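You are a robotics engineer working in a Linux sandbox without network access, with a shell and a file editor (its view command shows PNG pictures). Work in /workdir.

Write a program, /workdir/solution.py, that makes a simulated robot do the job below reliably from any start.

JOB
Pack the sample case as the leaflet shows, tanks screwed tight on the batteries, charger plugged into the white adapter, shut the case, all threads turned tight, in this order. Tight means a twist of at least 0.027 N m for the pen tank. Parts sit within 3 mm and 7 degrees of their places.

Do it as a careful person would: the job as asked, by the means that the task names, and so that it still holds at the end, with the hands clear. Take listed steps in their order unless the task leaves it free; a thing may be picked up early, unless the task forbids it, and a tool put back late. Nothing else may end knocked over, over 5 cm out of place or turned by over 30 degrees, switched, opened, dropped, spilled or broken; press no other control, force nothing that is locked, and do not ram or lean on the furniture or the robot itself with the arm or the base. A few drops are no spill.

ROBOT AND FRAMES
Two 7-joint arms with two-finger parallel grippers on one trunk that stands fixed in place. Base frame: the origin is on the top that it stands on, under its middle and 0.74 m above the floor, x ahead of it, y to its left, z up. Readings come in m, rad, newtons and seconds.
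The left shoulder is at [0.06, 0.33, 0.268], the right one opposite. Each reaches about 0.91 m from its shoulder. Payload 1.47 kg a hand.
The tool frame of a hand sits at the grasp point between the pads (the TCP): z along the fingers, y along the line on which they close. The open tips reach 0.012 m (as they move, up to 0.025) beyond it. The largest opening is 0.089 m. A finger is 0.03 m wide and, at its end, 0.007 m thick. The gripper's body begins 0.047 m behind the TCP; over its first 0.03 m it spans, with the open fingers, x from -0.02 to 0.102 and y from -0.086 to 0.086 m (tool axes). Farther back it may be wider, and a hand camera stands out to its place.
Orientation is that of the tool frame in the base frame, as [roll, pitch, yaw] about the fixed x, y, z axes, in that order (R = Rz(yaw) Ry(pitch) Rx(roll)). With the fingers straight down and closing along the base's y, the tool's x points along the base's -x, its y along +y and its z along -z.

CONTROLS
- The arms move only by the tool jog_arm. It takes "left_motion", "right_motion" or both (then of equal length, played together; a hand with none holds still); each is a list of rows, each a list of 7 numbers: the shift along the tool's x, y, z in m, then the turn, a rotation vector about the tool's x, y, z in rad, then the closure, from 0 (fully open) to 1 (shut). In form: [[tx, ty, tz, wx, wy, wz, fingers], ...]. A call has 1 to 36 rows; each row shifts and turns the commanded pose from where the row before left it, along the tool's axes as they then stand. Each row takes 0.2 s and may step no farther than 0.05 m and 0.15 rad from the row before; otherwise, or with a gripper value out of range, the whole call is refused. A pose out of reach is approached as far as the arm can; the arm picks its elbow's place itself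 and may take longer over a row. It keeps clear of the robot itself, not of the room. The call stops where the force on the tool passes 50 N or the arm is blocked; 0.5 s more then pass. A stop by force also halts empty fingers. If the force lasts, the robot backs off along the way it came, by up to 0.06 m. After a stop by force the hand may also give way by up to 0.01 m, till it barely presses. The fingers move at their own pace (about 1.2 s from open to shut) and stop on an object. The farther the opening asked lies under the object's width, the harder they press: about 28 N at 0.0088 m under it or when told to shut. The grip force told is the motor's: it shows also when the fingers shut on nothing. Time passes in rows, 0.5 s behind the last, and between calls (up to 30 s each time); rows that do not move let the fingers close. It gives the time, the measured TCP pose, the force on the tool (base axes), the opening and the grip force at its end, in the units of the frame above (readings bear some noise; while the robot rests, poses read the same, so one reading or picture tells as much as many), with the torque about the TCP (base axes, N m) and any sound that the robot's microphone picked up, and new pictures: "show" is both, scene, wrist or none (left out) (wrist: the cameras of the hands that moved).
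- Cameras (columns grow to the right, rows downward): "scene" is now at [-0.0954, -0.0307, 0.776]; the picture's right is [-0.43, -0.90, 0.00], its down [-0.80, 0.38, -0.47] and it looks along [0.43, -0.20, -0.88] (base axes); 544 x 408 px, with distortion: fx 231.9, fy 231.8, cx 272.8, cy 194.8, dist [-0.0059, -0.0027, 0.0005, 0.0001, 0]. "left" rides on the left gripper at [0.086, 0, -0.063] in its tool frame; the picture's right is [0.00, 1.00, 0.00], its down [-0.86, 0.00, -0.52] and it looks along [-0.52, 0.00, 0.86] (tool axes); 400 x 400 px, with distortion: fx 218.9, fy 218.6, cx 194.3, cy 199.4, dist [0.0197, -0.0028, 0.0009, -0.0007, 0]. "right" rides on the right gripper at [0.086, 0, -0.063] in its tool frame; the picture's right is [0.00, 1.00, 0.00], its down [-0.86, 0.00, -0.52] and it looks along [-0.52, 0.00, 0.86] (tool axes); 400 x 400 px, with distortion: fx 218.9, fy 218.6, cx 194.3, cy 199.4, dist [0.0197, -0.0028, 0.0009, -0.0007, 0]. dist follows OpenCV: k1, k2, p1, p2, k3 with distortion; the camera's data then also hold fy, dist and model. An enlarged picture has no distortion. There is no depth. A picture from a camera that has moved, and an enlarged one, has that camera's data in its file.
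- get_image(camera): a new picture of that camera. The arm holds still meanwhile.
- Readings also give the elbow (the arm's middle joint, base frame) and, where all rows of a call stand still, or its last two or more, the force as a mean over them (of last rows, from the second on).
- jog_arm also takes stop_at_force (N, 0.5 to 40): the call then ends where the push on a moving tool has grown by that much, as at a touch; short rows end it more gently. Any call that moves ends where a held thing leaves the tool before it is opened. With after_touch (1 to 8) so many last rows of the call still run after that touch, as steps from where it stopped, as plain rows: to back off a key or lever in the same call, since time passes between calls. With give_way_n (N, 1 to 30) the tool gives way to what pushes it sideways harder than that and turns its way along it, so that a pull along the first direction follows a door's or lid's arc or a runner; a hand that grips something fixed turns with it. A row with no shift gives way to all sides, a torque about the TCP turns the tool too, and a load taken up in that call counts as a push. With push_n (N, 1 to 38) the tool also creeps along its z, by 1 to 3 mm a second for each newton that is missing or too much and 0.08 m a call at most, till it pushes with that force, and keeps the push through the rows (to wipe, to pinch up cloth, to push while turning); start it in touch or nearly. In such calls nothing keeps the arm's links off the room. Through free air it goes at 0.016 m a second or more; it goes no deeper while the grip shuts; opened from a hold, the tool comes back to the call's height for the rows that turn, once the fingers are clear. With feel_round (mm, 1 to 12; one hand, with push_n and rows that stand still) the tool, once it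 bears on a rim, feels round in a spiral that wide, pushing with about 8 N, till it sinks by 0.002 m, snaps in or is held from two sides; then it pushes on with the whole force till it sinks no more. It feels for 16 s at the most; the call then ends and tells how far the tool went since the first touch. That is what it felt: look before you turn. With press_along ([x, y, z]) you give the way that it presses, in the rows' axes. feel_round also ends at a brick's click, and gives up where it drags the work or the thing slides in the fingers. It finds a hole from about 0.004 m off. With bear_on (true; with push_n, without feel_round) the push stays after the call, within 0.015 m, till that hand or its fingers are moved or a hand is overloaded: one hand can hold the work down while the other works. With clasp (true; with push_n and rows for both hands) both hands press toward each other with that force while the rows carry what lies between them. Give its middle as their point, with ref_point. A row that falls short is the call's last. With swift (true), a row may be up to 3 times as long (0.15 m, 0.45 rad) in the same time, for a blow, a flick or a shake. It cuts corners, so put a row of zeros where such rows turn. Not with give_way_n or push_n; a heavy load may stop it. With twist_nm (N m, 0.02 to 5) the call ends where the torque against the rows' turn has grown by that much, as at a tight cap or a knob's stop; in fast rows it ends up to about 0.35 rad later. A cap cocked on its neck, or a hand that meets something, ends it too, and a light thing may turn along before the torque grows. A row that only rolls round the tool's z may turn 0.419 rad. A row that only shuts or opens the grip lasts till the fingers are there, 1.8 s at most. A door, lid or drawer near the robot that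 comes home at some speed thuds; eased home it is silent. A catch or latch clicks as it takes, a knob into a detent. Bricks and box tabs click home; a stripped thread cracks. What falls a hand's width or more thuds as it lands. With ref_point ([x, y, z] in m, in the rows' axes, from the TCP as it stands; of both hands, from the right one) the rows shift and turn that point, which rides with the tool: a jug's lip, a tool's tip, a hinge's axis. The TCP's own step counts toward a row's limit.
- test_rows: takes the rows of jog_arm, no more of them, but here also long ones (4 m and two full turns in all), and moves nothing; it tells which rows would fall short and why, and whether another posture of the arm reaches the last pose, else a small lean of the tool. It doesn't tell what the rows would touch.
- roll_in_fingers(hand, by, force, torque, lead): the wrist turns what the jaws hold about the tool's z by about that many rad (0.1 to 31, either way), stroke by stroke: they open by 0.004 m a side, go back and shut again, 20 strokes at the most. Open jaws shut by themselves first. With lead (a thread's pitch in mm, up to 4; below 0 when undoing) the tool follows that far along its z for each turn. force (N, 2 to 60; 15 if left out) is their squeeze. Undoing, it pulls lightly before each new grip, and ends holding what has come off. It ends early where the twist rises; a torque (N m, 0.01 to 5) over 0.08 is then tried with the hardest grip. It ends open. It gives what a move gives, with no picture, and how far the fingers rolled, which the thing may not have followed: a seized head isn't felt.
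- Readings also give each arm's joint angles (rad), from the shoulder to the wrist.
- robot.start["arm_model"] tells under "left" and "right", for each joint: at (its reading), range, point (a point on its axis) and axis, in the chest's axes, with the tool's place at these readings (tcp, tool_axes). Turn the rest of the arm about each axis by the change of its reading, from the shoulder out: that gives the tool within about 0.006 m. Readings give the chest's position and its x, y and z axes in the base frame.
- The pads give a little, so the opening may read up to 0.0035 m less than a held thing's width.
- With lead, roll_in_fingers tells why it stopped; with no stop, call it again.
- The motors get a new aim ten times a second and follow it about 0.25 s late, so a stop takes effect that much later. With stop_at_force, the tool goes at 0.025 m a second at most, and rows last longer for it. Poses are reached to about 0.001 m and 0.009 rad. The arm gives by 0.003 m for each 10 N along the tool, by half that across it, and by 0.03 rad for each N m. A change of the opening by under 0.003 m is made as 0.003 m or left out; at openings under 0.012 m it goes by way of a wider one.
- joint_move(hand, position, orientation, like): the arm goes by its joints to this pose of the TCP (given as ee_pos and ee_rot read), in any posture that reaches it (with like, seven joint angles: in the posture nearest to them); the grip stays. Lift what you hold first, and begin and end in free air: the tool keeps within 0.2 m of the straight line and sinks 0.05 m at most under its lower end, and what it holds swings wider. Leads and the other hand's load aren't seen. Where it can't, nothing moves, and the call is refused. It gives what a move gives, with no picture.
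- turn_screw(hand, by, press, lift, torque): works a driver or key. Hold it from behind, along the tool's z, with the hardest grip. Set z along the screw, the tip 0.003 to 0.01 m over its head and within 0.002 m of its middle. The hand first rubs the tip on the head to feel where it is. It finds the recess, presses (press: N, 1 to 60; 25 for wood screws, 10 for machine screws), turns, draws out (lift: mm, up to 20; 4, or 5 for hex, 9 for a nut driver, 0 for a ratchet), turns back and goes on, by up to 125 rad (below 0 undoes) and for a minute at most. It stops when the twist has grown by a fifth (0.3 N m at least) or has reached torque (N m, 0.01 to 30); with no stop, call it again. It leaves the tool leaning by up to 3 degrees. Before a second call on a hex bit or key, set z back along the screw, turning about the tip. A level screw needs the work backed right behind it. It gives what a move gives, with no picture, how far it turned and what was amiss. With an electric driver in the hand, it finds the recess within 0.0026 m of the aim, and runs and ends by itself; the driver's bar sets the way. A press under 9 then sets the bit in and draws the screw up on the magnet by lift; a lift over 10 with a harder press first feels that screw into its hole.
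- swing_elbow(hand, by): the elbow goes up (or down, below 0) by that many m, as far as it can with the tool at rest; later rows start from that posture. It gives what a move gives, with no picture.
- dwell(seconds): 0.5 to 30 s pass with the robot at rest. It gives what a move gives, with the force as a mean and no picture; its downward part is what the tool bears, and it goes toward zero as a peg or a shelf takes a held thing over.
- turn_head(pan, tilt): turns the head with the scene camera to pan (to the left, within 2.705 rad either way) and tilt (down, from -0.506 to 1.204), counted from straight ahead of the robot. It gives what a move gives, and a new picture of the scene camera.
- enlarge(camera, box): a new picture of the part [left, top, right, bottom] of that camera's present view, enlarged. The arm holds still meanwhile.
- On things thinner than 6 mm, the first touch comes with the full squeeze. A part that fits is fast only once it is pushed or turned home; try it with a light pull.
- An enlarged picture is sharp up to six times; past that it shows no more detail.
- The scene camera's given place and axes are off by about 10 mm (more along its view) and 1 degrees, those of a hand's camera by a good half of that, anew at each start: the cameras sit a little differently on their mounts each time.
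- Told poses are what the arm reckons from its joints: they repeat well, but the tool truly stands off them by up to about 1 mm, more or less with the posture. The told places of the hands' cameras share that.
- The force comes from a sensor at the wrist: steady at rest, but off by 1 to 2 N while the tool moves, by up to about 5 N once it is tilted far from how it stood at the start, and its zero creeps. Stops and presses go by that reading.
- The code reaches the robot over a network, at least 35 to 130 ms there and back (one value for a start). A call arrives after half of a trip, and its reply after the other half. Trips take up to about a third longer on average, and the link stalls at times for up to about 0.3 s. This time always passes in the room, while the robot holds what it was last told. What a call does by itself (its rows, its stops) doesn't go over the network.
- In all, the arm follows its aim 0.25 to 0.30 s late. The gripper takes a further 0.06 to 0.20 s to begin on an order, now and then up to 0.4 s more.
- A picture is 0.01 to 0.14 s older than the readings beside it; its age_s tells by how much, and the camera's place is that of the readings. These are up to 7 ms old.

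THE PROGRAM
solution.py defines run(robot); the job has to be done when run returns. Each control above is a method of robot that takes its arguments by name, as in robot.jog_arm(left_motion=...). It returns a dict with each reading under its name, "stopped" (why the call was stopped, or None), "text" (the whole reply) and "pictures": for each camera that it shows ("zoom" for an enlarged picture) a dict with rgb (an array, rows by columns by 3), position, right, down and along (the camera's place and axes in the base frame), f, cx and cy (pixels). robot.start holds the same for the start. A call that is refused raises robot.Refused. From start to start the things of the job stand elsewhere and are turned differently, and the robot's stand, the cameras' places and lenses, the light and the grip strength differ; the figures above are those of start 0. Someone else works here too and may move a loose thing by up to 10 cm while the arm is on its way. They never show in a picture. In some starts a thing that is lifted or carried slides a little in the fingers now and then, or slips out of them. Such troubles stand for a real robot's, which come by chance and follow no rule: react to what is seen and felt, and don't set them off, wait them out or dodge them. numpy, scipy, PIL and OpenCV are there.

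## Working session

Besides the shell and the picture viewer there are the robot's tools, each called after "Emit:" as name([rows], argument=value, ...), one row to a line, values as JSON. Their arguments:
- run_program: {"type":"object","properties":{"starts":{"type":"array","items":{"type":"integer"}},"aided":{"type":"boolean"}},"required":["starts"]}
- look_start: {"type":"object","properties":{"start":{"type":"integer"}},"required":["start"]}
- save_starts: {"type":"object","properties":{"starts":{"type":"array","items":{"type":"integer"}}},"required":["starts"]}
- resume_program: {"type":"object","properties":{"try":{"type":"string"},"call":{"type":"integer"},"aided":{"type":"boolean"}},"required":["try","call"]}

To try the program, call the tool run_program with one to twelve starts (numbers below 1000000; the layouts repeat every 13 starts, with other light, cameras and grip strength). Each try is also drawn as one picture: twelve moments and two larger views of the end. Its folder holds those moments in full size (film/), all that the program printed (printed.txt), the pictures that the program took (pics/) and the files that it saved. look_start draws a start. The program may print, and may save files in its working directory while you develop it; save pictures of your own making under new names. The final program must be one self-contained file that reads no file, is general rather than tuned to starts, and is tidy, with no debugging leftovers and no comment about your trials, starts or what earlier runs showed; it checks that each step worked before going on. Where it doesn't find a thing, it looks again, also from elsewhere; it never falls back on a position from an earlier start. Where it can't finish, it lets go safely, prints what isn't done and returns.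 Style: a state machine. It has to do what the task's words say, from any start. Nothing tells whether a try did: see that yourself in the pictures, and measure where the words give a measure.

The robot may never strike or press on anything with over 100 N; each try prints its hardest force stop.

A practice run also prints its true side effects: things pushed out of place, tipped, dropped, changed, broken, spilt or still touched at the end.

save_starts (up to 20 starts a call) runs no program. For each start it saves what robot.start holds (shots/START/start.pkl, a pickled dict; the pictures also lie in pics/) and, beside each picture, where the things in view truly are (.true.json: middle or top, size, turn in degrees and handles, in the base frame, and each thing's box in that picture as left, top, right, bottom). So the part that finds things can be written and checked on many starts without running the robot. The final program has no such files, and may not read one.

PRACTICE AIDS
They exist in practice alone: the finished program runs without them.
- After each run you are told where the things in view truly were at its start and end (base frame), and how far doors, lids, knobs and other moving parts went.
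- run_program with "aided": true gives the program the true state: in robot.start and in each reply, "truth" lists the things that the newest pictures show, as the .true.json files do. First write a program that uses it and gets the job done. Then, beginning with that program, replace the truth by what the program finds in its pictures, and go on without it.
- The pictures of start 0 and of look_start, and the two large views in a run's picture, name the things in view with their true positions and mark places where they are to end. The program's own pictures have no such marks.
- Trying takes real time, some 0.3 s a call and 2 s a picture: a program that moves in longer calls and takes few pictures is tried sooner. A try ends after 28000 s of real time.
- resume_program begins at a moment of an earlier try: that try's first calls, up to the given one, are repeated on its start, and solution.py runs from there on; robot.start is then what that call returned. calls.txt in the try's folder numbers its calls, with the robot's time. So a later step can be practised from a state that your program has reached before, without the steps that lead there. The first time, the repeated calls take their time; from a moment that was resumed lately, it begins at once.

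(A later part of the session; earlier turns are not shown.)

```bash
cd /workdir && cat src/a_geom.py src/b_arm.py src/c_shapes.py
```

```text
"""Pack the sample case as its leaflet shows and shut it.

The hand cameras are calibrated on their own fingers, every part is found by its colours and measured by
fitting its outline, and the arms move on routes that are checked against the lid, the room and each other.
Poses are 4 x 4 matrices in the base frame; lengths are in metres unless a table says millimetres.
"""
import itertools
from collections import Counter
from dataclasses import dataclass, field
from enum import Enum, auto

import cv2
import numpy as np
from scipy.sparse.csgraph import dijkstra
from scipy.spatial.transform import Rotation

MM = 0.001
DEG = np.pi / 180
UP = np.array([0.0, 0.0, 1.0])


class Trouble(Exception):
    """A step did not work; the state machine takes stock and tries it again."""


# ---------------------------------------------------------------- geometry

def shift(x=0.0, y=0.0, z=0.0):
    pose = np.eye(4)
    pose[:3, 3] = x, y, z
    return pose


def turn(x=0.0, y=0.0, z=0.0):
    pose = np.eye(4)
    pose[:3, :3] = cv2.Rodrigues(np.array([x, y, z], float))[0]
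    return pose


def inv(pose):
    return np.linalg.inv(pose)


def apply(pose, points):
    """Points (..., n, 3) carried by a pose or by a stack of poses."""
    points = np.asarray(points, float)
    if points.ndim == 1:
        return pose[..., :3, :3] @ points + pose[..., :3, 3]
    return points @ np.swapaxes(pose[..., :3, :3], -1, -2) + pose[..., None, :3, 3]


def unit(vectors):
    return vectors / np.maximum(np.linalg.norm(vectors, axis=-1, keepdims=True), 1e-12)


def rotvec(pose):
    return Rotation.from_matrix(pose[..., :3, :3]).as_rotvec()


def nudge(pose, change):
    """The pose shifted by change[:3] and turned about its origin by change[3:], both in the outer frame."""
    moved = turn(*change[3:]) @ pose
    moved[:3, 3] = pose[:3, 3] + change[:3]
    return moved


def offset(start, end):
    """The change that nudges start onto end."""
    return np.r_[end[:3, 3] - start[:3, 3], rotvec(end @ inv(start))]


def raised(pose, height):
    return shift(z=height) @ pose


def heading(vector):
    return np.arctan2(vector[1], vector[0])


def angle_between(a, b):
    return np.arccos(np.clip(unit(a) @ unit(b), -1, 1))


def frame(origin, x_axis, z_hint):
    """The pose with this origin and x axis whose z axis lies nearest to z_hint."""
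    x_axis = unit(np.asarray(x_axis, float))
    y_axis = unit(np.cross(z_hint, x_axis))
    pose = shift(*origin)
    pose[:3, :3] = np.c_[x_axis, y_axis, np.cross(x_axis, y_axis)]
    return pose


def aligned(pose, like):
    """The pose of a round part, rolled about its axis to agree with another."""
    return frame(pose[:3, 3], pose[:3, 0], like[:3, 2])


def pointing_down(yaw, lean=0.0):
    """Fingers down with the camera's side at this heading; the hand's top leans toward that side."""
    return turn(z=yaw) @ turn(x=np.pi) @ turn(y=-lean)


def box_distance(pose, half, points):
    """Signed distance of points from a box."""
    beyond = np.abs((points - pose[:3, 3]) @ pose[:3, :3]) - half
    return np.linalg.norm(np.maximum(beyond, 0), axis=-1) + np.minimum(beyond.max(-1), 0)


# ---------------------------------------------------------------- arms and routes

FULL_OPENING = 0.0887
# Balls round the right arm's links with all joints at zero, from its base: link, x, y, z, radius (mm).
LINK_BALLS = np.array([
    (0, 0, 0, 30, 64), (0, 0, 0, 90, 50), (0, 0, 0, 140, 50), (1, 0, 0, 200, 50), (1, 0, -10, 268, 56),
    (1, 0, 40, 268, 54), (2, 0, 110, 268, 28), (2, 0, 95, 315, 48), (2, 0, 85, 370, 50), (2, 0, 40, 390, 55),
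    (2, 0, 0, 400, 55), (3, 0, 0, 470, 48), (3, 30, 0, 530, 50), (3, 52, 0, 561, 50), (3, 52, -40, 561, 50),
    (3, 40, 0, 590, 45), (4, 52, -85, 561, 48), (4, 30, -85, 620, 40), (4, -10, -50, 680, 50),
    (4, -25, 0, 710, 48), (5, -25, 0, 770, 45), (5, -25, 20, 830, 40), (5, -25, 50, 903, 45),
    (6, -25, -20, 903, 45), (6, -65, -10, 900, 45), (6, -101, 0, 890, 42), (6, -101, 0, 940, 42),
    (7, -101, 0, 990, 40), (7, -101, 0, 1035, 43)])
# Balls round the gripper's body, the box on its back and its camera, in the tool frame: x, y, z, radius (mm).
BODY_BALLS = np.array([
    (0, 28, -70, 28), (0, -28, -70, 28), (0, 0, -70, 28), (0, 18, -100, 36), (0, -18, -100, 36),
    (-38, 0, -92, 22), (-38, 0, -110, 22), (93, 0, -75, 21), (65, 0, -97, 15)])
# Boxes round the head's foot and stalk, the leaflet's stand and the two walls: pose and half sizes.
ROOM = [(shift(-0.025, 0, 0.07), (0.07, 0.045, 0.07)), (shift(0.04, 0, 0.085), (0.035, 0.022, 0.022)),
        (shift(-0.06, -0.01, 0.4), (0.085, 0.04, 0.4)), (shift(-0.05, -0.64, 0.107) @ turn(y=-28 * DEG), (0.06, 0.24, 0.15)),
        (shift(0, 0.96, 0.5), (2, 0.5, 1)), (shift(-0.64, 0, 0.5), (0.5, 2, 1))]
WORK_AREA = np.array([(0.08, -0.82), (0.42, 0.30)])
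TABLE_AREA = np.array([(0.08, -0.88), (0.48, 0.38)])
ROUTE_FLOOR = 0.045
ROUTE_MARGIN = 0.012
WORK_MARGIN = 0.007
NO_LOAD = np.zeros((0, 4))
NO_OTHER_ARM = np.full((1, 3), 9.0), np.zeros(1)


def finger_tip(opening):
    """How far the finger tips reach beyond the TCP at this opening."""
    return np.sqrt(0.055 ** 2 - (0.035465 - (FULL_OPENING - opening) / 2) ** 2) - 0.030039


def finger_balls(opening):
    """Balls round the knuckles (first four) and the fingers, in the tool frame."""
    half, tip = opening / 2, finger_tip(opening)
    side = [(0, 0.033 + 0.7 * half, -0.042, 0.021), (0, 0.016 + half, -0.02, 0.017)]
    side += [(x, half + 0.005, tip - z, 0.0085) for x in (-0.008, 0.008) for z in (0.009, 0.026)]
    return np.array([(x, sign * y, z, r) for x, y, z, r in side for sign in (1, -1)])


class Arm:
    """Kinematics of one arm, for stacks of postures."""

    def __init__(self, start, side):
        model, chest = start["arm_model"][side], np.array(start["chest position"])
        self.mirror = 1 if side == "right" else -1
        self.reading, self.limits = np.array(model["at"]), np.array(model["range"])
        self.axes, self.points = unit(np.array(model["axis"], float)), np.array(model["point"]) + chest
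        self.twists = np.zeros((7, 4, 4))
        for twist, axis, point in zip(self.twists, self.axes, self.points):
            twist[:3, :3] = np.cross(np.eye(3), axis)
            twist[:3, 3] = np.cross(point, axis)
        self.tool_at_reading = frame(np.array(model["tcp"]) + chest, model["tool_axes"][0], model["tool_axes"][2])
        self.base = self.points[0] * (1, 1, 0)
        self.link_of = LINK_BALLS[:, 0]
        upright = LINK_BALLS[:, 1:4] * (MM, self.mirror * MM, MM) + self.base
        self.centres = apply(inv(self.links(np.zeros(7)))[self.link_of], upright[:, None])

    def links(self, joints):
        change = (joints - self.reading)[..., None, None]
        steps = np.eye(4) + np.sin(change) * self.twists + (1 - np.cos(change)) * (self.twists @ self.twists)
        poses = [np.broadcast_to(np.eye(4), steps.shape[:-3] + (4, 4))]
        for joint in range(7):
            poses.append(poses[-1] @ steps[..., joint, :, :])
        return np.stack(poses, -3)

    def tool(self, joints):
        return self.links(joints)[..., 7, :, :] @ self.tool_at_reading

    def balls(self, joints, tool_balls):
        """Centres and radii of the balls of the links, followed by those that ride with the tool."""
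        links = self.links(joints)
        on_links = apply(links[..., self.link_of, :, :], self.centres)[..., 0, :]
        on_tool = apply(links[..., 7, :, :] @ self.tool_at_reading, tool_balls[:, :3])
        return np.concatenate([on_links, on_tool], -2), np.r_[LINK_BALLS[:, 4] * MM, tool_balls[:, 3]]

    def solve(self, goal, joints, rounds):
        """The postures nearest to the given ones that put the tool at the goal, and which of them get there."""
        for _ in range(rounds):
            links = self.links(joints)
            tool = links[:, 7] @ self.tool_at_reading
            axes = (links[:, :7, :3, :3] @ self.axes[:, :, None])[..., 0]
            levers = tool[:, None, :3, 3] - apply(links[:, :7], self.points[:, None])[:, :, 0]
            error = np.c_[goal[..., :3, 3] - tool[:, :3, 3],
                          0.3 * rotvec(goal[..., :3, :3] @ np.swapaxes(tool[:, :3, :3], 1, 2))]
            effect = np.concatenate([np.cross(axes, levers), 0.3 * axes], 2)
            step = (effect @ np.linalg.solve(np.swapaxes(effect, 1, 2) @ effect + 1e-4 * np.eye(6),
                                             error[..., None]))[..., 0]
            step /= np.maximum(1, np.abs(step).max(1, keepdims=True) / 0.5)
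            joints = np.clip(joints + step, self.limits[:, 0] + 0.08, self.limits[:, 1] - 0.08)
        return joints, np.linalg.norm(error, axis=1) < 1.5 * MM

    def seeds(self, goal):
        """Rough postures with the elbow up, from which to solve for a goal."""
        bearing = self.mirror * heading(apply(goal, (0, 0, -0.2)) - self.base)
        return np.array([(bearing - elbow, -0.3, elbow, 2.3, wrist, 1.2, roll) for elbow in (-1.2, -0.6, 0, 0.6, 1.2)
                         for wrist in (-1.2, 0, 1.2) for roll in (-2.0, 0, 2.0)])


class Planner:
    """Clearance, postures and routes of one arm among boxes and the balls of the other arm."""

    def __init__(self, arm, joints, opening, load, boxes, others):
        self.arm, self.joints, self.boxes, self.others = arm, joints, boxes, others
        self.loaded = len(load) > 0
        self.tool_balls = np.vstack([BODY_BALLS * MM, finger_balls(opening), load])
        link_of = np.r_[arm.link_of, np.full(len(self.tool_balls), 8)]
        self.tips = np.arange(len(link_of)) >= len(LINK_BALLS) + len(BODY_BALLS) + 4
        self.moving = link_of >= 2
        near, far = link_of[:, None], link_of[None]
        self.pairs = np.nonzero((near <= 2) & (far >= 5) | (near <= 4) & (far >= 7) | (near == 5) & (far == 8))

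    def clearance(self, joints, working=False):
        """The least gap of each posture. At work the fingers may go down among the parts and to the other hand."""
        centres, radii = self.arm.balls(joints, self.tool_balls)
        first, second = self.pairs
        own = np.linalg.norm(centres[:, first] - centres[:, second], axis=-1) - radii[first] - radii[second]
        gaps = np.min([box_distance(pose, half, centres) for pose, half in self.boxes], 0)
        away = centres[..., 2] - 0.02
        squares = (centres ** 2).sum(-1)[..., None] - 2 * centres @ self.others[0].T + (self.others[0] ** 2).sum(-1)
        away = np.minimum(away, (np.sqrt(np.abs(squares)) - self.others[1]).min(-1))
        gaps = np.minimum(gaps, np.where(self.tips & working, np.inf, away)) - radii
        return np.minimum(gaps[:, self.moving].min(1), own.min(1))

    def lowest(self, joints):
        centres, radii = self.arm.balls(joints, self.tool_balls)
        return (centres[..., 2] - radii)[:, self.moving].min(1)

    def follow(self, joints, poses):
        """Where straight moves through the poses lead from each posture, and the least gap on the way."""
        least = self.clearance(joints, working=True)
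        for start, end in zip(poses, poses[1:]):
            change = offset(start, end)
            count = int(max(np.linalg.norm(change[:3]) / 0.03, np.linalg.norm(change[3:]) / 0.15)) + 1
            for step in range(1, count + 1):
                joints, reached = self.arm.solve(nudge(start, change * step / count), joints, 3)
                least = np.where(reached, np.minimum(least, self.clearance(joints, working=True)), -1)
        return joints, least

    def postures(self, poses, margin=ROUTE_MARGIN):
        """(cost, posture) at the first pose, best first, from which the others are reached in straight moves."""
        joints, reached = self.arm.solve(poses[0], np.vstack([self.joints, self.arm.seeds(poses[0])]), 22)
        joints = joints[reached]
        if not len(joints):
            return []
        ends, gaps = self.follow(joints, poses)
        slack = np.minimum(np.abs(joints[..., None] - self.arm.limits), np.abs(ends[..., None] - self.arm.limits))
        costs = (60 * np.maximum(0.035 - gaps, 0) + 2 * np.maximum(0.4 - slack.min((1, 2)), 0)
                 + 0.1 * np.abs(joints - self.joints).max(1) + 0.15 * np.abs(joints[:, 2])
                 + 0.1 * np.abs(joints[:, 4]) + np.maximum(0.3 - joints[:, 5], 0))
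        return [(costs[k], joints[k]) for k in np.argsort(costs) if gaps[k] >= margin]

    def route(self, goal):
        """Postures that lead to the goal on straight lines of the joints, or None. A load stays low over the table."""
        ends = np.array([self.joints, goal])
        places = self.arm.tool(ends)[:, :3, 3]
        margin = min(ROUTE_MARGIN, self.clearance(ends).min() - 2 * MM)
        floor = min(ROUTE_FLOOR, self.lowest(ends).min() - 2 * MM)
        low = np.minimum(WORK_AREA[0], places[:, :2].min(0) - 0.01)
        high = np.maximum(WORK_AREA[1], places[:, :2].max(0) + 0.01)
        random = np.random.default_rng(0)
        for count, headroom in ((0, 0.04), (60, 0.04), (150, 0.08), (200, 0.25), (400, 0.35)):
            ceiling = places[:, 2].max() + (headroom if self.loaded else headroom + 0.15)

            def free(joints):
                at = self.arm.tool(joints)[:, :3, 3]
                over_table = (at[:, :2] > low).all(1) & (at[:, :2] < high).all(1)
                return ((self.clearance(joints) >= margin) & (self.lowest(joints) > floor) & (at[:, 2] < ceiling)
                        & (over_table | (not self.loaded)))

            nodes = ends
            if count:
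                share = np.clip(random.uniform(-0.2, 1.2, (count, 1)), 0, 1)
                seeds = ends[0] + share * (ends[1] - ends[0]) + random.normal(0, 0.1 + headroom, (count, 7))
                vias = self.arm.tool(seeds)
                vias[:, :2, 3] += random.normal(0, 0.06, (count, 2))
                vias[:, 2, 3] = random.uniform(places[:, 2].min(), ceiling, count)
                joints = self.arm.solve(vias, seeds, 6)[0]
                nodes = np.vstack([ends, joints[free(joints)]])
            path = self._shortest(nodes, free)
            if path:
                return path
        return None

    @staticmethod
    def _shortest(nodes, free):
        """The shortest free way from the first node to the second; edges are checked only when they are needed."""
        weights = np.linalg.norm((nodes[:, None] - nodes) * (1, 1, 0.7, 1, 0.5, 0.7, 0.4), axis=-1) ** 1.2 + 0.1
        checked = set()
        for _ in range(250):
            lengths, before = dijkstra(weights, indices=1, return_predecessors=True)
            if np.isinf(lengths[0]):
                return None
            path = [0]
            while path[-1] != 1:
                path.append(before[path[-1]])
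            for a, b in sorted(set(zip(path, path[1:])) - checked):
                if not free(np.linspace(nodes[a], nodes[b], int(np.abs(nodes[a] - nodes[b]).max() / 0.04) + 2)).all():
                    weights[a, b] = weights[b, a] = 0
                    break
                checked.add((a, b))
            else:
                return list(nodes[path[1:]])
        return None


# ---------------------------------------------------------------- shapes

SIDES = np.arange(24) * 2 * np.pi / 24


def ring(half_y, half_z=None, corner=None):
    """A rounded rectangle or a circle, as its reach (mm) toward each of the SIDES."""
    half_z = half_y if half_z is None else half_z
    corner = min(half_y, half_z) if corner is None else corner
    return (half_y - corner) * np.abs(np.cos(SIDES)) + (half_z - corner) * np.abs(np.sin(SIDES)) + corner


def along(corners, spacing, closed=False):
    """Evenly spaced points of a polygon, and its direction at each."""
    corners = np.vstack([corners, corners[:1]]) if closed else np.asarray(corners, float)
    legs = np.diff(corners, axis=0)
    ends = np.cumsum(np.linalg.norm(legs, axis=1))
    count = int(ends[-1] / spacing + 0.5)
    run = (np.arange(count) + 0.5) * ends[-1] / max(count, 1)
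    leg = np.searchsorted(ends, run)
    return corners[leg + 1] - unit(legs)[leg] * (ends[leg] - run)[:, None], unit(legs)[leg]


class Shape:
    """Coloured convex solids, each lofted between two sections along x: (colour, x0, section0, x1, section1) in mm."""

    def __init__(self, solids):
        self.solids = solids
        self.colours = np.array([solid[0] for solid in solids] + ["outside"])
        half = (SIDES[1] - SIDES[0]) / 2
        planes, corners = [], []
        for _, x0, section0, x1, section1 in solids:
            slope = (section1 - section0) / (x1 - x0)
            sides = np.c_[-slope, np.cos(SIDES), np.sin(SIDES), (section0 - slope * x0) * MM]
            planes.append(np.vstack([sides, (-1, 0, 0, -x0 * MM), (1, 0, 0, x1 * MM)]))
            corners.append([np.c_[np.full(len(SIDES), x),
                                  (np.roll(reach, -1) * -np.sin(SIDES) + reach * np.sin(SIDES + 2 * half)),
                                  (np.roll(reach, -1) * np.cos(SIDES) - reach * np.cos(SIDES + 2 * half))]
                            * (MM, MM / np.sin(2 * half), MM / np.sin(2 * half))
                            for x, reach in ((x0, section0), (x1, section1))])
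        self.planes, self.corners = np.array(planes), np.array(corners)
        self.low, self.high = self.corners.min((0, 1, 2)), self.corners.max((0, 1, 2))
        self.middle, self.size = (self.low + self.high) / 2, self.high - self.low

    def __add__(self, other):
        return Shape(self.solids + other.solids)

    def cast(self, eye, points, grown=0.0):
        """Along the sight lines from the eye to the points: how far the shape is, and which solid (-1: none)."""
        room = (self.planes[..., 3] + grown - self.planes[..., :3] @ eye).astype(np.float32)[..., None]
        rate = (self.planes[..., :3] @ unit(points - eye).T + 1e-9).astype(np.float32)
        depth = room / rate
        enter, leave = np.where(rate < 0, depth, 0).max(1), np.where(rate > 0, depth, np.inf).min(1)
        enter = np.where(enter < leave, enter, np.inf)
        return enter.min(0), np.where(np.isfinite(enter.min(0)), enter.argmin(0), -1)

    def outline(self, eye, spacing=1.2 * MM):
        """The colour borders that the eye sees: points, directions across them, and the colours on both sides."""
        lines = []
        for solid, (planes, (first, last)) in enumerate(zip(self.planes, self.corners)):
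            facing = planes[:len(SIDES), :3] @ eye > planes[:len(SIDES), 3]
            pieces = [along(first, spacing, True), along(last, spacing, True)]
            pieces += [along([first[k], last[k]], spacing) for k in np.nonzero(facing != np.roll(facing, -1))[0]]
            lines += [(points, tangents, np.full(len(points), solid)) for points, tangents in pieces]
        points, tangents, own = (np.concatenate(column) for column in zip(*lines))
        across = unit(np.cross(tangents, points - eye))
        depth, solid = (a.reshape(2, -1) for a in self.cast(eye, np.vstack([points - 0.15 * MM * across,
                                                                           points + 0.15 * MM * across])))
        open_view = (solid == own) | (depth > np.linalg.norm(points - eye, axis=1) - 0.5 * MM)
        colours = self.colours[solid]
        keep = (solid == own).any(0) & open_view.all(0) & (colours[0] != colours[1])
        return points[keep], across[keep], colours[:, keep]

    def balls(self):
        """Balls along x that fill the shape."""
        radius = min(self.size.min(), self.size[0]) / 2
        count = int(self.size[0] / radius)
        return np.array([(x, 0, 0, radius) for x in np.linspace(self.low[0] + radius, self.high[0] - radius, count)])

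    def points(self, pose):
        return apply(pose, self.corners.reshape(-1, 3))


def turned(*stations):
    """A round shape from stations (x, radius, colour up to the next station or None) in mm."""
    return Shape([(colour, x0, ring(r0), x1, ring(r1))
                  for (x0, r0, colour), (x1, r1, _) in zip(stations, stations[1:]) if colour])


def block(colour, x0, x1, half_y, half_z, corner):
    """A box with rounded edges."""
    steps = [(corner * (1 - np.cos(angle)), corner * (1 - np.sin(angle))) for angle in (12 * DEG, 45 * DEG, 78 * DEG)]
    stations = [(x0 + x, cut) for x, cut in steps] + [(x1 - x, cut) for x, cut in steps[::-1]]
    stations = [(x, ring(half_y - cut, half_z - cut, corner - cut)) for x, cut in stations]
    return Shape([(colour, *first, *last) for first, last in zip(stations, stations[1:])])


def battery_shape(colour):
    return turned((-82.1, 6, colour), (-81.1, 7, "metal"), (-78.2, 7, colour), (-6.05, 7, "metal"), (-0.5, 7, "metal"),
                  (0, 6.5, None), (-1, 4.2, "hole"), (0.03, 4.2, None))


def bottle_shape(colour):
    return turned((0, 8.05, "cream"), (1.45, 9.5, "cream"), (4.15, 9.5, colour), (36.15, 9.5, "cream"),
                  (39.6, 9.5, "cream"), (42.1, 7.3, colour), (59.5, 7.3, colour), (62.1, 4.9, None))


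TANK = turned((-4.65, 2, "metal"), (-3.75, 2.9, "metal"), (0, 2.9, None), (0, 6.3, "metal"), (0.75, 7.05, "metal"),
              (9.1, 7.05, "blue"), (41.1, 7.05, "metal"), (45.6, 7.05, "metal"), (47.15, 5.45, "black"), (47.2, 5.4, None),
              (47.15, 4.5, "black"), (61.5, 4.5, "black"), (62.15, 3.85, None))
CAR_ADAPTER = turned((0, 10.8, "black"), (1.65, 12.45, "black"), (5.25, 12.45, "orange"), (8, 12.45, "black"),
                     (19.1, 12.45, "black"), (20.1, 11.45, None), (20.1, 9.5, "black"), (52.2, 9.5, "black"),
                     (55.3, 6.8, None), (55.3, 2.4, "metal"), (57.5, 2.4, "metal"), (58, 1.9, None))
CHARGER = (block("black", -33.65, 0, 9.9, 6.9, 2.5) + turned((-34.05, 5.55, "metal"), (-33, 5.55, None))
           + turned((-34.1, 3.35, "black"), (-33, 3.35, None))
           + Shape([("white", -0.1, ring(6.05, 2.3, 0), 9.1, ring(6.05, 2.3, 0)),
                    ("white", 9.1, ring(6.05, 2.3, 0), 9.9, ring(5.45, 1.7, 0))]))
ADAPTER = block("white", 0, 40, 15, 12, 1.2) + Shape([("hole", -0.05, ring(6.4, 2.65, 0), 1, ring(6.4, 2.65, 0))])
TIN = turned((0, 15.2, "orange"), (0.5, 15.7, "orange"), (18.9, 15.7, "orange"), (19.9, 14.7, None))
COIL = (turned((0, 6, "outside"), (8, 6, None), (9.7, 7.2, "metal"), (9.8, 7.2, None), (9.8, 6.47, "metal"),
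               (19.1, 6.47, None), (19.1, 6.65, "navy"), (20.6, 6.65, None), (20.6, 6.47, "white"), (21.1, 6.47, "white"),
               (22, 5.55, None)) + turned((21, 2.53, "black"), (22.05, 2.53, None)))


def finger_boxes(opening):
    """The two fingers' plates and backings in the tool frame: middle and half sizes."""
    tip = finger_tip(opening)
    return [((0, sign * (opening / 2 + y), tip - z), half) for sign in (1, -1)
            for y, z, half in ((0.0035, 0.03, (0.016, 0.0035, 0.03)), (0.012, 0.043, (0.008, 0.006, 0.035)))]


def hidden_by_fingers(tool, opening, eye, points, margin=0.8 * MM):
    """Which sight lines pass through a finger, or close by one, be it before the point or behind it."""
    eye, points = apply(inv(tool), eye), apply(inv(tool), points)
    rate = points - eye + 1e-12
    hidden = np.zeros(len(points), bool)
    for middle, half in finger_boxes(opening):
        a, b = (np.subtract(middle, half) - margin - eye) / rate, (np.add(middle, half) + margin - eye) / rate
        hidden |= np.minimum(a, b).max(1) < np.maximum(a, b).min(1)
    return hidden
```

```bash
cd /workdir && cat src/d_vision.py src/e_models.py src/f_parts.py
```

```text
# ---------------------------------------------------------------- vision

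# Colours against the boards' grey, as logarithms: brightness, red over green, green over blue.
PALETTE = {"red": (-0.5, 0.88, -0.09), "yellow": (0, 0.12, 0.72), "green": (-0.4, -0.79, 0.3), "brown": (-0.6, 0.29, 0.22),
           "purple": (-0.45, 0.27, -0.54), "blue": (0.1, -0.28, -0.13), "orange": (-0.2, 0.37, 0.62)}
# Colours told by their contrast with what lies beside them: the step in brightness, and their tint.
SHADES = {"white": (0.25, 0, 0), "cream": (0.25, 0.05, 0.16), "black": (-0.2, 0, 0)}


class Picture:
    """An undistorted picture with its camera's pose (x right, y down, z along the view)."""

    def __init__(self, shot, pose, grey=0.0):
        self.pose, self.eye, self.maps = pose, pose[:3, 3], {}
        self.focal, self.centre = shot["f"], np.array([shot["cx"], shot["cy"]])
        self.size = np.array(shot["rgb"].shape[1::-1])
        self.tones = np.log(cv2.GaussianBlur(shot["rgb"].astype(np.float32), (0, 0), 0.8) + 12) - np.float32(grey)

    def pixels(self, points):
        local = (points - self.eye) @ self.pose[:3, :3]
        return self.centre + self.focal * local[..., :2] / np.maximum(local[..., 2:], 0.01)

    def shows(self, pixels, border=2):
        return ((pixels > border) & (pixels < self.size - 1 - border)).all(-1)

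    def conceals(self, points, hidden):
        """Which points lie outside the picture or, by hidden(eye, points), behind something."""
        return ~self.shows(self.pixels(points), 3) | hidden(self.eye, points)

    def on_level(self, pixels, height):
        """Where the sight lines of the pixels meet a level plane."""
        rays = np.c_[(pixels - self.centre) / self.focal, np.ones(len(pixels))] @ self.pose[:3, :3].T
        return self.eye + rays * (height - self.eye[2]) / np.minimum(rays[:, 2:], -1e-3)

    def sample(self, image, pixels):
        pixels = pixels.astype(np.float32)
        return cv2.remap(image, pixels[..., 0], pixels[..., 1], cv2.INTER_LINEAR, borderMode=cv2.BORDER_REPLICATE)

    def grey(self):
        """The tone of the boards and the foam: of all that is not dark in the work area, the less yellow part."""
        pixels = self.pixels(work_grid(4 * MM, 0.0))
        tones = self.sample(self.tones, pixels[None, self.shows(pixels, 40)])[0]
        tones = tones[tones.mean(1) > np.percentile(tones.mean(1), 80) - 0.8]
        yellow = tones[:, 0] - tones[:, 2]
        return np.median(tones[yellow < np.percentile(yellow, 10) + 0.12], 0)

    def likeness(self, colour):
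        """A map of how well each pixel agrees with a colour; a step of 1 is a clear border."""
        if colour not in self.maps:
            light, tint = self.tones.mean(2), -np.diff(self.tones) @ np.complex64([1, 1j])
            if colour in SHADES:
                step, *wanted = SHADES[colour]
                self.maps[colour] = light / step - np.abs(tint - complex(*wanted)) / 0.2
            else:
                brightness, *wanted = PALETTE[colour]
                ratio = tint / complex(*wanted)
                self.maps[colour] = (np.clip((np.abs(ratio) - 0.4) / 0.25, 0, 1)
                                     * np.exp(-(np.angle(ratio) / 0.25) ** 2 - ((light - brightness) / 0.9) ** 2))
        return self.maps[colour]

    def edges(self, points, across, brighter, reach):
        """For each outline point the strongest edge near it: its pixel, its normal and a weight.

        brighter is +1 or -1 where the picture is known to get brighter or darker across the outline, else 0.
        """
        pixels = self.pixels(points)
        tangent = unit(self.pixels(points + 0.1 * MM * np.cross(unit(points - self.eye), across)) - pixels)
        normal = np.c_[tangent[:, 1], -tangent[:, 0]]
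        normal *= np.sign(((self.pixels(points + 0.1 * MM * across) - pixels) * normal).sum(1, keepdims=True))
        steps = np.arange(-reach - 2, reach + 2.01, 0.5)
        lines = pixels[:, None] + steps[:, None] * normal[:, None]
        profile = np.mean([self.sample(self.tones, lines + side * tangent[:, None]) for side in (-1.5, 0, 1.5)], 0)
        profile = np.exp(profile) / np.exp(profile.mean(1, keepdims=True))
        slope, steps = profile[:, 2:] - profile[:, :-2], steps[1:-1]
        strength = np.linalg.norm(slope, axis=2) * (slope.sum(2) * brighter[:, None] >= 0)
        before, here, after = strength[:, :-2], strength[:, 1:-1], strength[:, 2:]
        merit = np.sqrt(here) * (here >= before) * (here > after) * np.exp(-(steps[1:-1] / reach) ** 2)
        best = np.arange(len(points)), merit.argmax(1)
        a, b, c = before[best], here[best], after[best]
        found = steps[1:-1][best[1]] + 0.25 * (a - c) / np.minimum(a - 2 * b + c, -1e-9)
        weight = np.clip(b / 0.08 - 0.25, 0, 1) * (merit[best] > 0) * self.shows(pixels, 3)
        return pixels + np.clip(found, -reach - 1, reach + 1)[:, None] * normal, normal, weight


def fit(views, pose, spread, reach, axes=np.eye(3), prior=None, pivot=(0, 0, 0)):
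    """Lay a model's outline on the edges of pictures; gives the pose and the share of the outline that was found.

    views holds (picture, outline) pairs, where outline(picture, pose) gives the points, their directions across
    and the brighter side in the model's frame. spread tells how far the pose may lie from the prior (three
    shifts along the axes, three turns about the model's pivot), and reach how far off edges are sought at first.
    """
    prior = pose if prior is None else prior
    scale = np.kron(np.eye(2), axes.T) / np.array(spread)[:, None]
    stiffness, share, to_pivot = scale.T @ scale, 0.0, shift(*pivot)
    for stage, shrink in enumerate((1, 0.7, 0.45, 0.3, 0.2, 0.12)):
        if stage % 2 == 0:
            outlines = [outline(picture, pose) for picture, outline in views]
        matches = []
        for (picture, _), (points, across, brighter) in zip(views, outlines):
            if len(points) < 8:
                return prior, 0.0
            density = picture.focal / np.linalg.norm(apply(pose, points.mean(0)) - picture.eye)
            near = max(2.0, shrink * reach * density)
            found = picture.edges(apply(pose, points), across @ pose[:3, :3].T, brighter, near)
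            matches.append((picture, points, *found, near, max(0.3, 0.06 * MM * density)))
        for _ in range(3):
            normal_matrix, agreeing = stiffness.copy(), []
            gradient = stiffness @ offset(prior @ to_pivot, pose @ to_pivot)
            for picture, points, pixels, normal, weight, near, noise in matches:
                placed = apply(pose, points)
                local = (placed - picture.eye) @ picture.pose[:3, :3]
                misfit = ((picture.pixels(placed) - pixels) * normal).sum(1)
                effect = np.c_[normal, -(normal * local[:, :2]).sum(1) / local[:, 2]] @ picture.pose[:3, :3].T
                effect *= picture.focal / local[:, 2:]
                effect = np.c_[effect, np.cross(placed - apply(pose, pivot), effect)]
                trust = weight / (1 + (misfit / max(2 * noise, near / 3)) ** 2) ** 2 * 40 / len(points) / noise ** 2
                normal_matrix += effect.T @ (effect * trust[:, None])
                gradient += effect.T @ (trust * misfit)
                agreeing.append((weight > 0) & (np.abs(misfit) < 3 * noise))
            pose = nudge(pose @ to_pivot, -np.linalg.solve(normal_matrix, gradient)) @ inv(to_pivot)
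            share = np.concatenate(agreeing).mean()
    return pose, share


def shape_outline(shape, hidden, light=("white", "cream")):
    """The outline function of a part; hidden(eye, points) tells which points other things hide."""
    def outline(picture, pose):
        points, across, colours = shape.outline(apply(inv(pose), picture.eye))
        shade = 1.0 * np.isin(colours, light) - np.isin(colours, ("black", "navy", "hole"))
        keep = ~picture.conceals(apply(pose, points), hidden)
        return points[keep], across[keep], np.sign(shade[1] - shade[0])[keep]
    return outline


def in_batches(score, poses):
    return np.concatenate([np.zeros(0)] + [score(poses[k:k + 4000]) for k in range(0, len(poses), 4000)])


def spread_out(places, stances):
    """Each of the stances at each of the places."""
    poses = np.repeat(np.array(stances)[None], len(places), 0)
    poses[..., :3, 3] += places[:, None]
    return poses.reshape(-1, 4, 4)


def search(score, poses, moves, keep=8):
    """The best poses by a score: the given ones are ranked, then the best are improved by ever smaller moves."""
    mixes = np.array(list(itertools.product((0, -1, 1), repeat=len(moves)))) @ np.array(moves)
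    poses = poses[np.argsort(-in_batches(score, poses))[:keep]]
    for size in (1, 0.5, 0.5, 0.25):
        tries = np.repeat(poses[:, None], len(mixes), 1)
        tries[..., :3, :3] = Rotation.from_rotvec(size * mixes[:, 3:]).as_matrix() @ tries[..., :3, :3]
        tries[..., :3, 3] += size * mixes[:, :3]
        values = score(tries.reshape(-1, 4, 4)).reshape(len(poses), -1)
        poses, values = tries[np.arange(len(poses)), values.argmax(1)], values.max(1)
    order = np.argsort(-values)
    return poses[order], values[order]


def lattice(pose, moves, counts):
    """The pose nudged by all whole multiples of the moves, up to counts either way."""
    mixes = np.array(list(itertools.product(*[range(-count, count + 1) for count in counts]))) @ np.array(moves)
    poses = np.tile(pose, (len(mixes), 1, 1))
    poses[:, :3, :3] = Rotation.from_rotvec(mixes[:, 3:]).as_matrix() @ pose[:3, :3]
    poses[:, :3, 3] += mixes[:, :3]
    return poses


def contrast_score(picture, points, across, brighter, width):
    """A score of poses: how far the picture gets brighter, darker or at least different across an outline as it should."""
    def score(poses):
        inner, outer = (picture.sample(picture.tones, picture.pixels(apply(poses, points + side * width * across)))
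                        for side in (-1, 1))
        step = np.where(brighter == 0, np.abs(outer - inner).max(2), (outer - inner).mean(2) * brighter)
        return np.clip(step, -0.3, 0.3).mean(1) / 0.3
    return score


def colour_score(picture, shape, eye, width, hidden=None):
    """A score of poses: how far the shape's colours, as seen from an eye in its frame, begin and end where they should."""
    points, across, _ = shape.outline(eye, 1.5 * width)
    pairs = np.array([points - width * across, points + width * across])
    colours = shape.colours[shape.cast(eye, pairs.reshape(-1, 3))[1]].reshape(2, -1)
    usable = (colours[0] != colours[1]) & (~(hidden(pairs[0]) | hidden(pairs[1])) if hidden else True)
    groups = [(colour, np.concatenate([pairs[:, usable & (colours[0] == colour)], pairs[::-1, usable & (colours[1] == colour)]], 1))
              for colour in (*PALETTE, *SHADES)]
    groups = [(colour, samples) for colour, samples in groups if samples.size]
    weights = np.sqrt([samples.size for _, samples in groups])

    def score(poses):
        total = np.zeros(len(poses))
        for (colour, samples), weight in zip(groups, weights):
            inside, outside = (picture.sample(picture.likeness(colour), picture.pixels(apply(poses, side))) for side in samples)
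            total += weight / weights.sum() * np.clip(inside - outside, -1, 1).mean(1)
        return total
    return score


def work_grid(spacing, height):
    """Points all over the part of the table where things may lie."""
    (x0, y0), (x1, y1) = TABLE_AREA
    return np.stack(np.meshgrid(np.arange(x0, x1, spacing), np.arange(y0, y1, spacing), height), -1).reshape(-1, 3)


def search_near(score, pose, steps, counts, pivot, axes=np.eye(3)):
    """The best poses, and their scores, up to counts steps away: three shifts along the axes, three turns about the pivot."""
    to_pivot, searched = shift(*pivot), np.nonzero(counts)[0]
    moves = (np.kron(np.eye(2), axes.T) * np.array(steps)[:, None])[searched]
    poses, values = search(lambda poses: score(poses @ inv(to_pivot)),
                           lattice(pose @ to_pivot, moves, np.array(counts)[searched]), moves, 3)
    return poses @ inv(to_pivot), values


def match(picture, shape, pose, counts, hidden):
    """The pose near a resting one at which the shape's colours agree best with the picture, and its score."""
    score = colour_score(picture, shape, apply(inv(pose), picture.eye), 1.3 * MM,
                         lambda points: picture.conceals(apply(pose, points), hidden))
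    poses, values = search_near(score, pose, [2 * MM] * 3 + [5 * DEG] * 3, counts, shape.middle)
    return poses[0], values[0]


def combine(sightings):
    """The nudge that sets a part on its mate, from (eye, part's pose, mate's pose) for each camera.

    A camera is trusted across its line of sight far more than along it.
    """
    weights, sums = np.zeros((6, 6)), np.zeros(6)
    for eye, part, mate in sightings:
        sideways = unit(np.cross(mate[:3, 0], part[:3, 3] - eye))
        weight = np.eye(6)
        weight[:3, :3] += 30 * np.outer(sideways, sideways)
        weight[3:, 3:] += 30 * np.outer(np.cross(mate[:3, 0], sideways), np.cross(mate[:3, 0], sideways))
        weights, sums = weights + weight, sums + weight @ offset(part, mate)
    return np.linalg.solve(weights, sums)


def stitch(shots):
    """One shot from overlapping enlarged shots of a view, from the top left one to the bottom right one."""
    first, last = shots[0], shots[-1]
    size = [int(len(last["rgb"]) + first[key] - last[key]) - 2 for key in ("cx", "cy")]
    canvas = np.zeros((size[1], size[0], 3), np.float32)
    for shot in shots:
        scale = first["f"] / shot["f"]
        onto = np.array([[scale, 0, first["cx"] - scale * shot["cx"]], [0, scale, first["cy"] - scale * shot["cy"]]])
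        tile = cv2.warpAffine(shot["rgb"].astype(np.float32), onto, size, borderValue=(np.nan,) * 3)
        covered = np.isfinite(tile[..., 0])
        shared = covered & (canvas.min(2) > 40)
        exposure = np.median(canvas[shared] / (tile[shared] + 0.1)) if shared.any() else 1.0
        canvas[covered] = exposure * tile[covered]
    return {**first, "rgb": canvas}


# ---------------------------------------------------------------- the fingers and the case as the cameras see them

# Straight edges of a finger (mm): from and to (x, y beyond the pad's face, z beyond the tip), and the way out.
FINGER_EDGES = [((16.05, 6.98, -14), (16.05, 6.98, -5), (1, 1, 0)), ((15.17, 2.8, -1.8), (15.17, 6.2, -1.8), (1, 0, 1)),
                ((-11, 0.06, -1.57), (10, 0.06, -1.57), (0, -1, 1)),
                ((-14.56, 0.06, -30), (-14.56, 0.06, -6), (-1, -1, 0)),
                ((7.99, 13.96, -27), (7.99, 13.96, -14), (1, 1, 0))]

FOAM_TOP = 0.026
HINGE_X = -0.0895
BOTTLE_ROWS = (13.55, -24.45, -62.5, -100.5)
PEN_ROWS = (63.55, 31.55)
COIL_ROWS = (107.55, 81.55, 55.55)
# Openings in the foam (mm; x toward the case's front, y to its left): x0, x1, y0, y1, or x, y and radius.
POCKETS = ([(x - 7.72, x + 7.72, -113.4, 32.4) for x in PEN_ROWS]
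           + [(12.5, 80.5, -66.5, -38.5), (14.35, 40.75, 88.75, 110.35), (17.05, 38.05, 50.7, 88.75),
              (3.55, 51.55, 60.55, 82.55), (-33.75, 0.3, 46.85, 68.3), (-75.25, -33.75, 41.9, 73.3),
              (-39.5, -17.5, -119.6, 34.55)]
           + [(-50.9, -7.7, y - 10.25, y + 10.25) for y in BOTTLE_ROWS]
           + [(-71.25, -50.9, y - 8, y + 8) for y in BOTTLE_ROWS])
ROUND_POCKETS = [(63.5, y, 6.67) for y in COIL_ROWS] + [(-50.5, 100.6, 16.7)]


def finger_outline(opening):
    pieces = []
    for (start, end, out), sign in itertools.product(FINGER_EDGES, (1, -1)):
        points, tangents = along((np.array([start, end]) * MM + (0, opening / 2, finger_tip(opening))) * (1, sign, 1), MM)
        pieces.append((points, tangents, np.tile(np.multiply(out, (1, sign, 1)), (len(points), 1))))
    points, tangents, out = (np.concatenate(column) for column in zip(*pieces))

    def outline(picture, pose):
        across = unit(np.cross(tangents, points - apply(inv(pose), picture.eye)))
        keep = picture.shows(picture.pixels(apply(pose, points)))
        return points[keep], across[keep], np.sign((across * out).sum(1))[keep]
    return outline


def in_pockets(points, grown=0.0):
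    """In how many of the foam's openings each point of the case lies."""
    x, y = points[..., 0] / MM, points[..., 1] / MM
    return (sum((x > x0 - grown) & (x < x1 + grown) & (y > y0 - grown) & (y < y1 + grown) for x0, x1, y0, y1 in POCKETS)
            + sum(np.hypot(x - cx, y - cy) < radius + grown for cx, cy, radius in ROUND_POCKETS))


def pocket_rims():
    """Points on the rims of the openings, and the way from each onto the foam."""
    rims = [along(np.array([(x0, y0, 0), (x1, y0, 0), (x1, y1, 0), (x0, y1, 0)]) * MM, 2.5 * MM, True)
            for x0, x1, y0, y1 in POCKETS]
    rims += [along(np.c_[x + radius * np.cos(SIDES), y + radius * np.sin(SIDES), 0 * SIDES] * MM, 2 * MM, True)
             for x, y, radius in ROUND_POCKETS]
    points, tangents = (np.concatenate(column) for column in zip(*rims))
    out = np.cross(tangents, UP)
    keep = np.all([(in_pockets(points + MM * (out + side * tangents)) == 0)
                   & (in_pockets(points + MM * (side * tangents - out)) > 0) for side in (-1.2, 1.2)], 0)
    border, way = along(np.array([(-85.4, -122.4, 0), (84.5, -122.4, 0), (84.5, 121.6, 0), (-85.4, 121.6, 0)]) * MM, 4 * MM)
    return np.vstack([points[keep], border]), np.vstack([out[keep], np.cross(UP, way)])


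RIM_POINTS, RIM_OUT = pocket_rims()


def case_outline(hidden):
    def outline(picture, pose):
        keep = ~picture.conceals(apply(pose, RIM_POINTS), hidden)
        return RIM_POINTS[keep], RIM_OUT[keep], np.ones(keep.sum())
    return outline


# ---------------------------------------------------------------- the parts

UPRIGHT = turn(y=-90 * DEG)
RACK_HEIGHT = 0.02
BOTTLE_COLOURS = ("red", "yellow", "green", "brown")
PEN_COLOURS = ("white", "purple")


def placed_at(x, y, z, yaw):
    """A pose from millimetres and degrees."""
    return shift(x * MM, y * MM, z * MM) @ turn(z=yaw * DEG)


@dataclass(eq=False)
class Grip:
    """A pose of the tool in a part's frame, the width between the pads there, and how much worse than the best it is."""
    pose: np.ndarray
    width: float
    drawback: float


def grips(width, *ways, base=np.eye(4), flipped=2.5):
    """Grips from above on something that lies along x, each with the camera toward either end.

    A way is (place of the finger's middle along x, depth of its lowest point under the axis, lean of the hand's top
    toward +x) in mm and degrees. The camera sees the part best from the side that the hand leans away from.
    """
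    found = []
    for flip, (rank, (place, depth, lean)) in itertools.product((1, -1), enumerate(ways)):
        side, lean = flip * (1 if lean <= 0 else -1), lean * DEG
        height = 4 + 12 * abs(np.sin(lean)) - 4 * np.cos(lean) - depth
        pose = shift(place * MM, 0, height * MM) @ pointing_down(np.pi * (side < 0), lean * side)
        found.append(Grip(base @ pose @ shift(z=-finger_tip(width * MM)), width * MM, 0.6 * rank + (flipped if flip < 0 else 0)))
    return found


@dataclass(eq=False)
class Part:
    """A thing to pack, and what is known of it.

    seat is its place in the case's frame, mate the part that is still to be joined to it, and pose where it last
    rested. mark tells its ends apart: a spot, the way that the spot faces, and a step from it onto plain colour.
    """
    name: str
    shape: Shape
    colour: str
    grips: list
    seat: np.ndarray = None
    mate: object = None
    is_round: bool = True
    stands: bool = False
    mark: tuple = None
    spare_grips: list = field(default_factory=list)
    height: float = RACK_HEIGHT
    pose: np.ndarray = None
    known: bool = False
    loose: bool = False
    packed: bool = False

    @property
    def centre(self):
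        return apply(self.pose, self.shape.middle)

    def join_mate(self):
        self.shape, self.mate = self.shape + self.mate.shape, None


def make_parts():
    """The parts in the leaflet's order. The seats of pens and bottles are set once their tags have been read."""
    battery = grips(14, (-15.5, 6, -25), (-14, 7, -35), (-33.5, 4.5, 25), (-34, 6, 35))
    tank = grips(14, (27.5, 6, -25), (27.5, 6, -15), (10.5, 5, 20), flipped=np.inf)
    bottle = grips(19, (28.5, 5, -30), (29.5, 6, -35), (28, 4, -25), (30.5, 6, -45))
    adapter = Part("white adapter", ADAPTER, "white", grips(30, (18, 0, -55), (18, 0, -60), flipped=np.inf), is_round=False,
                   mark=((0, 0, 0), (-1, 0, 0), (0, 0, 0.007)),
                   spare_grips=grips(40, (0, 3, 0), (0, 3, -20), (0, 3, 20), (0, 3, -35), (0, 3, 35),
                                     base=placed_at(20, 0, 0, 90), flipped=0.5))
    parts = [Part(f"{colour} battery", battery_shape(colour), colour, battery, mate=Part(f"tank {number}", TANK, "blue", tank),
                  mark=((-0.016, 0, 0.007), UP, (0.006, 0, 0))) for number, colour in enumerate(PEN_COLOURS, 1)]
    parts += [Part("car adapter", CAR_ADAPTER, "black", grips(19.6, (45.5, 5, -25), (46.5, 5, -35)),
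                   placed_at(27.55, 109.55, 1.7, -90)),
              Part("charger", CHARGER, "black", grips(20, (-9, 4, -45), (-10, 4, -52), flipped=np.inf),
                   placed_at(-34.5, 57.6, 0.6, 180), adapter, is_round=False)]
    parts += [Part(f"{colour} bottle", bottle_shape(colour), colour, bottle) for colour in BOTTLE_COLOURS]
    parts += [Part("tin", TIN, "orange", grips(31.4, (6, 0, -40), (6, 0, -33), (6, 0, -48), base=shift(0.0095) @ inv(UPRIGHT)),
                   placed_at(-50.5, 100.6, -6.7, 180) @ UPRIGHT, stands=True, height=0.014)]
    parts += [Part(f"coil {number}", COIL, "white", grips(13, (0, 0, 0), base=shift(0.011) @ inv(UPRIGHT), flipped=0),
                   placed_at(63.5, y, -7.7, 90) @ UPRIGHT, stands=True) for number, y in enumerate(COIL_ROWS, 1)]
    return parts
```

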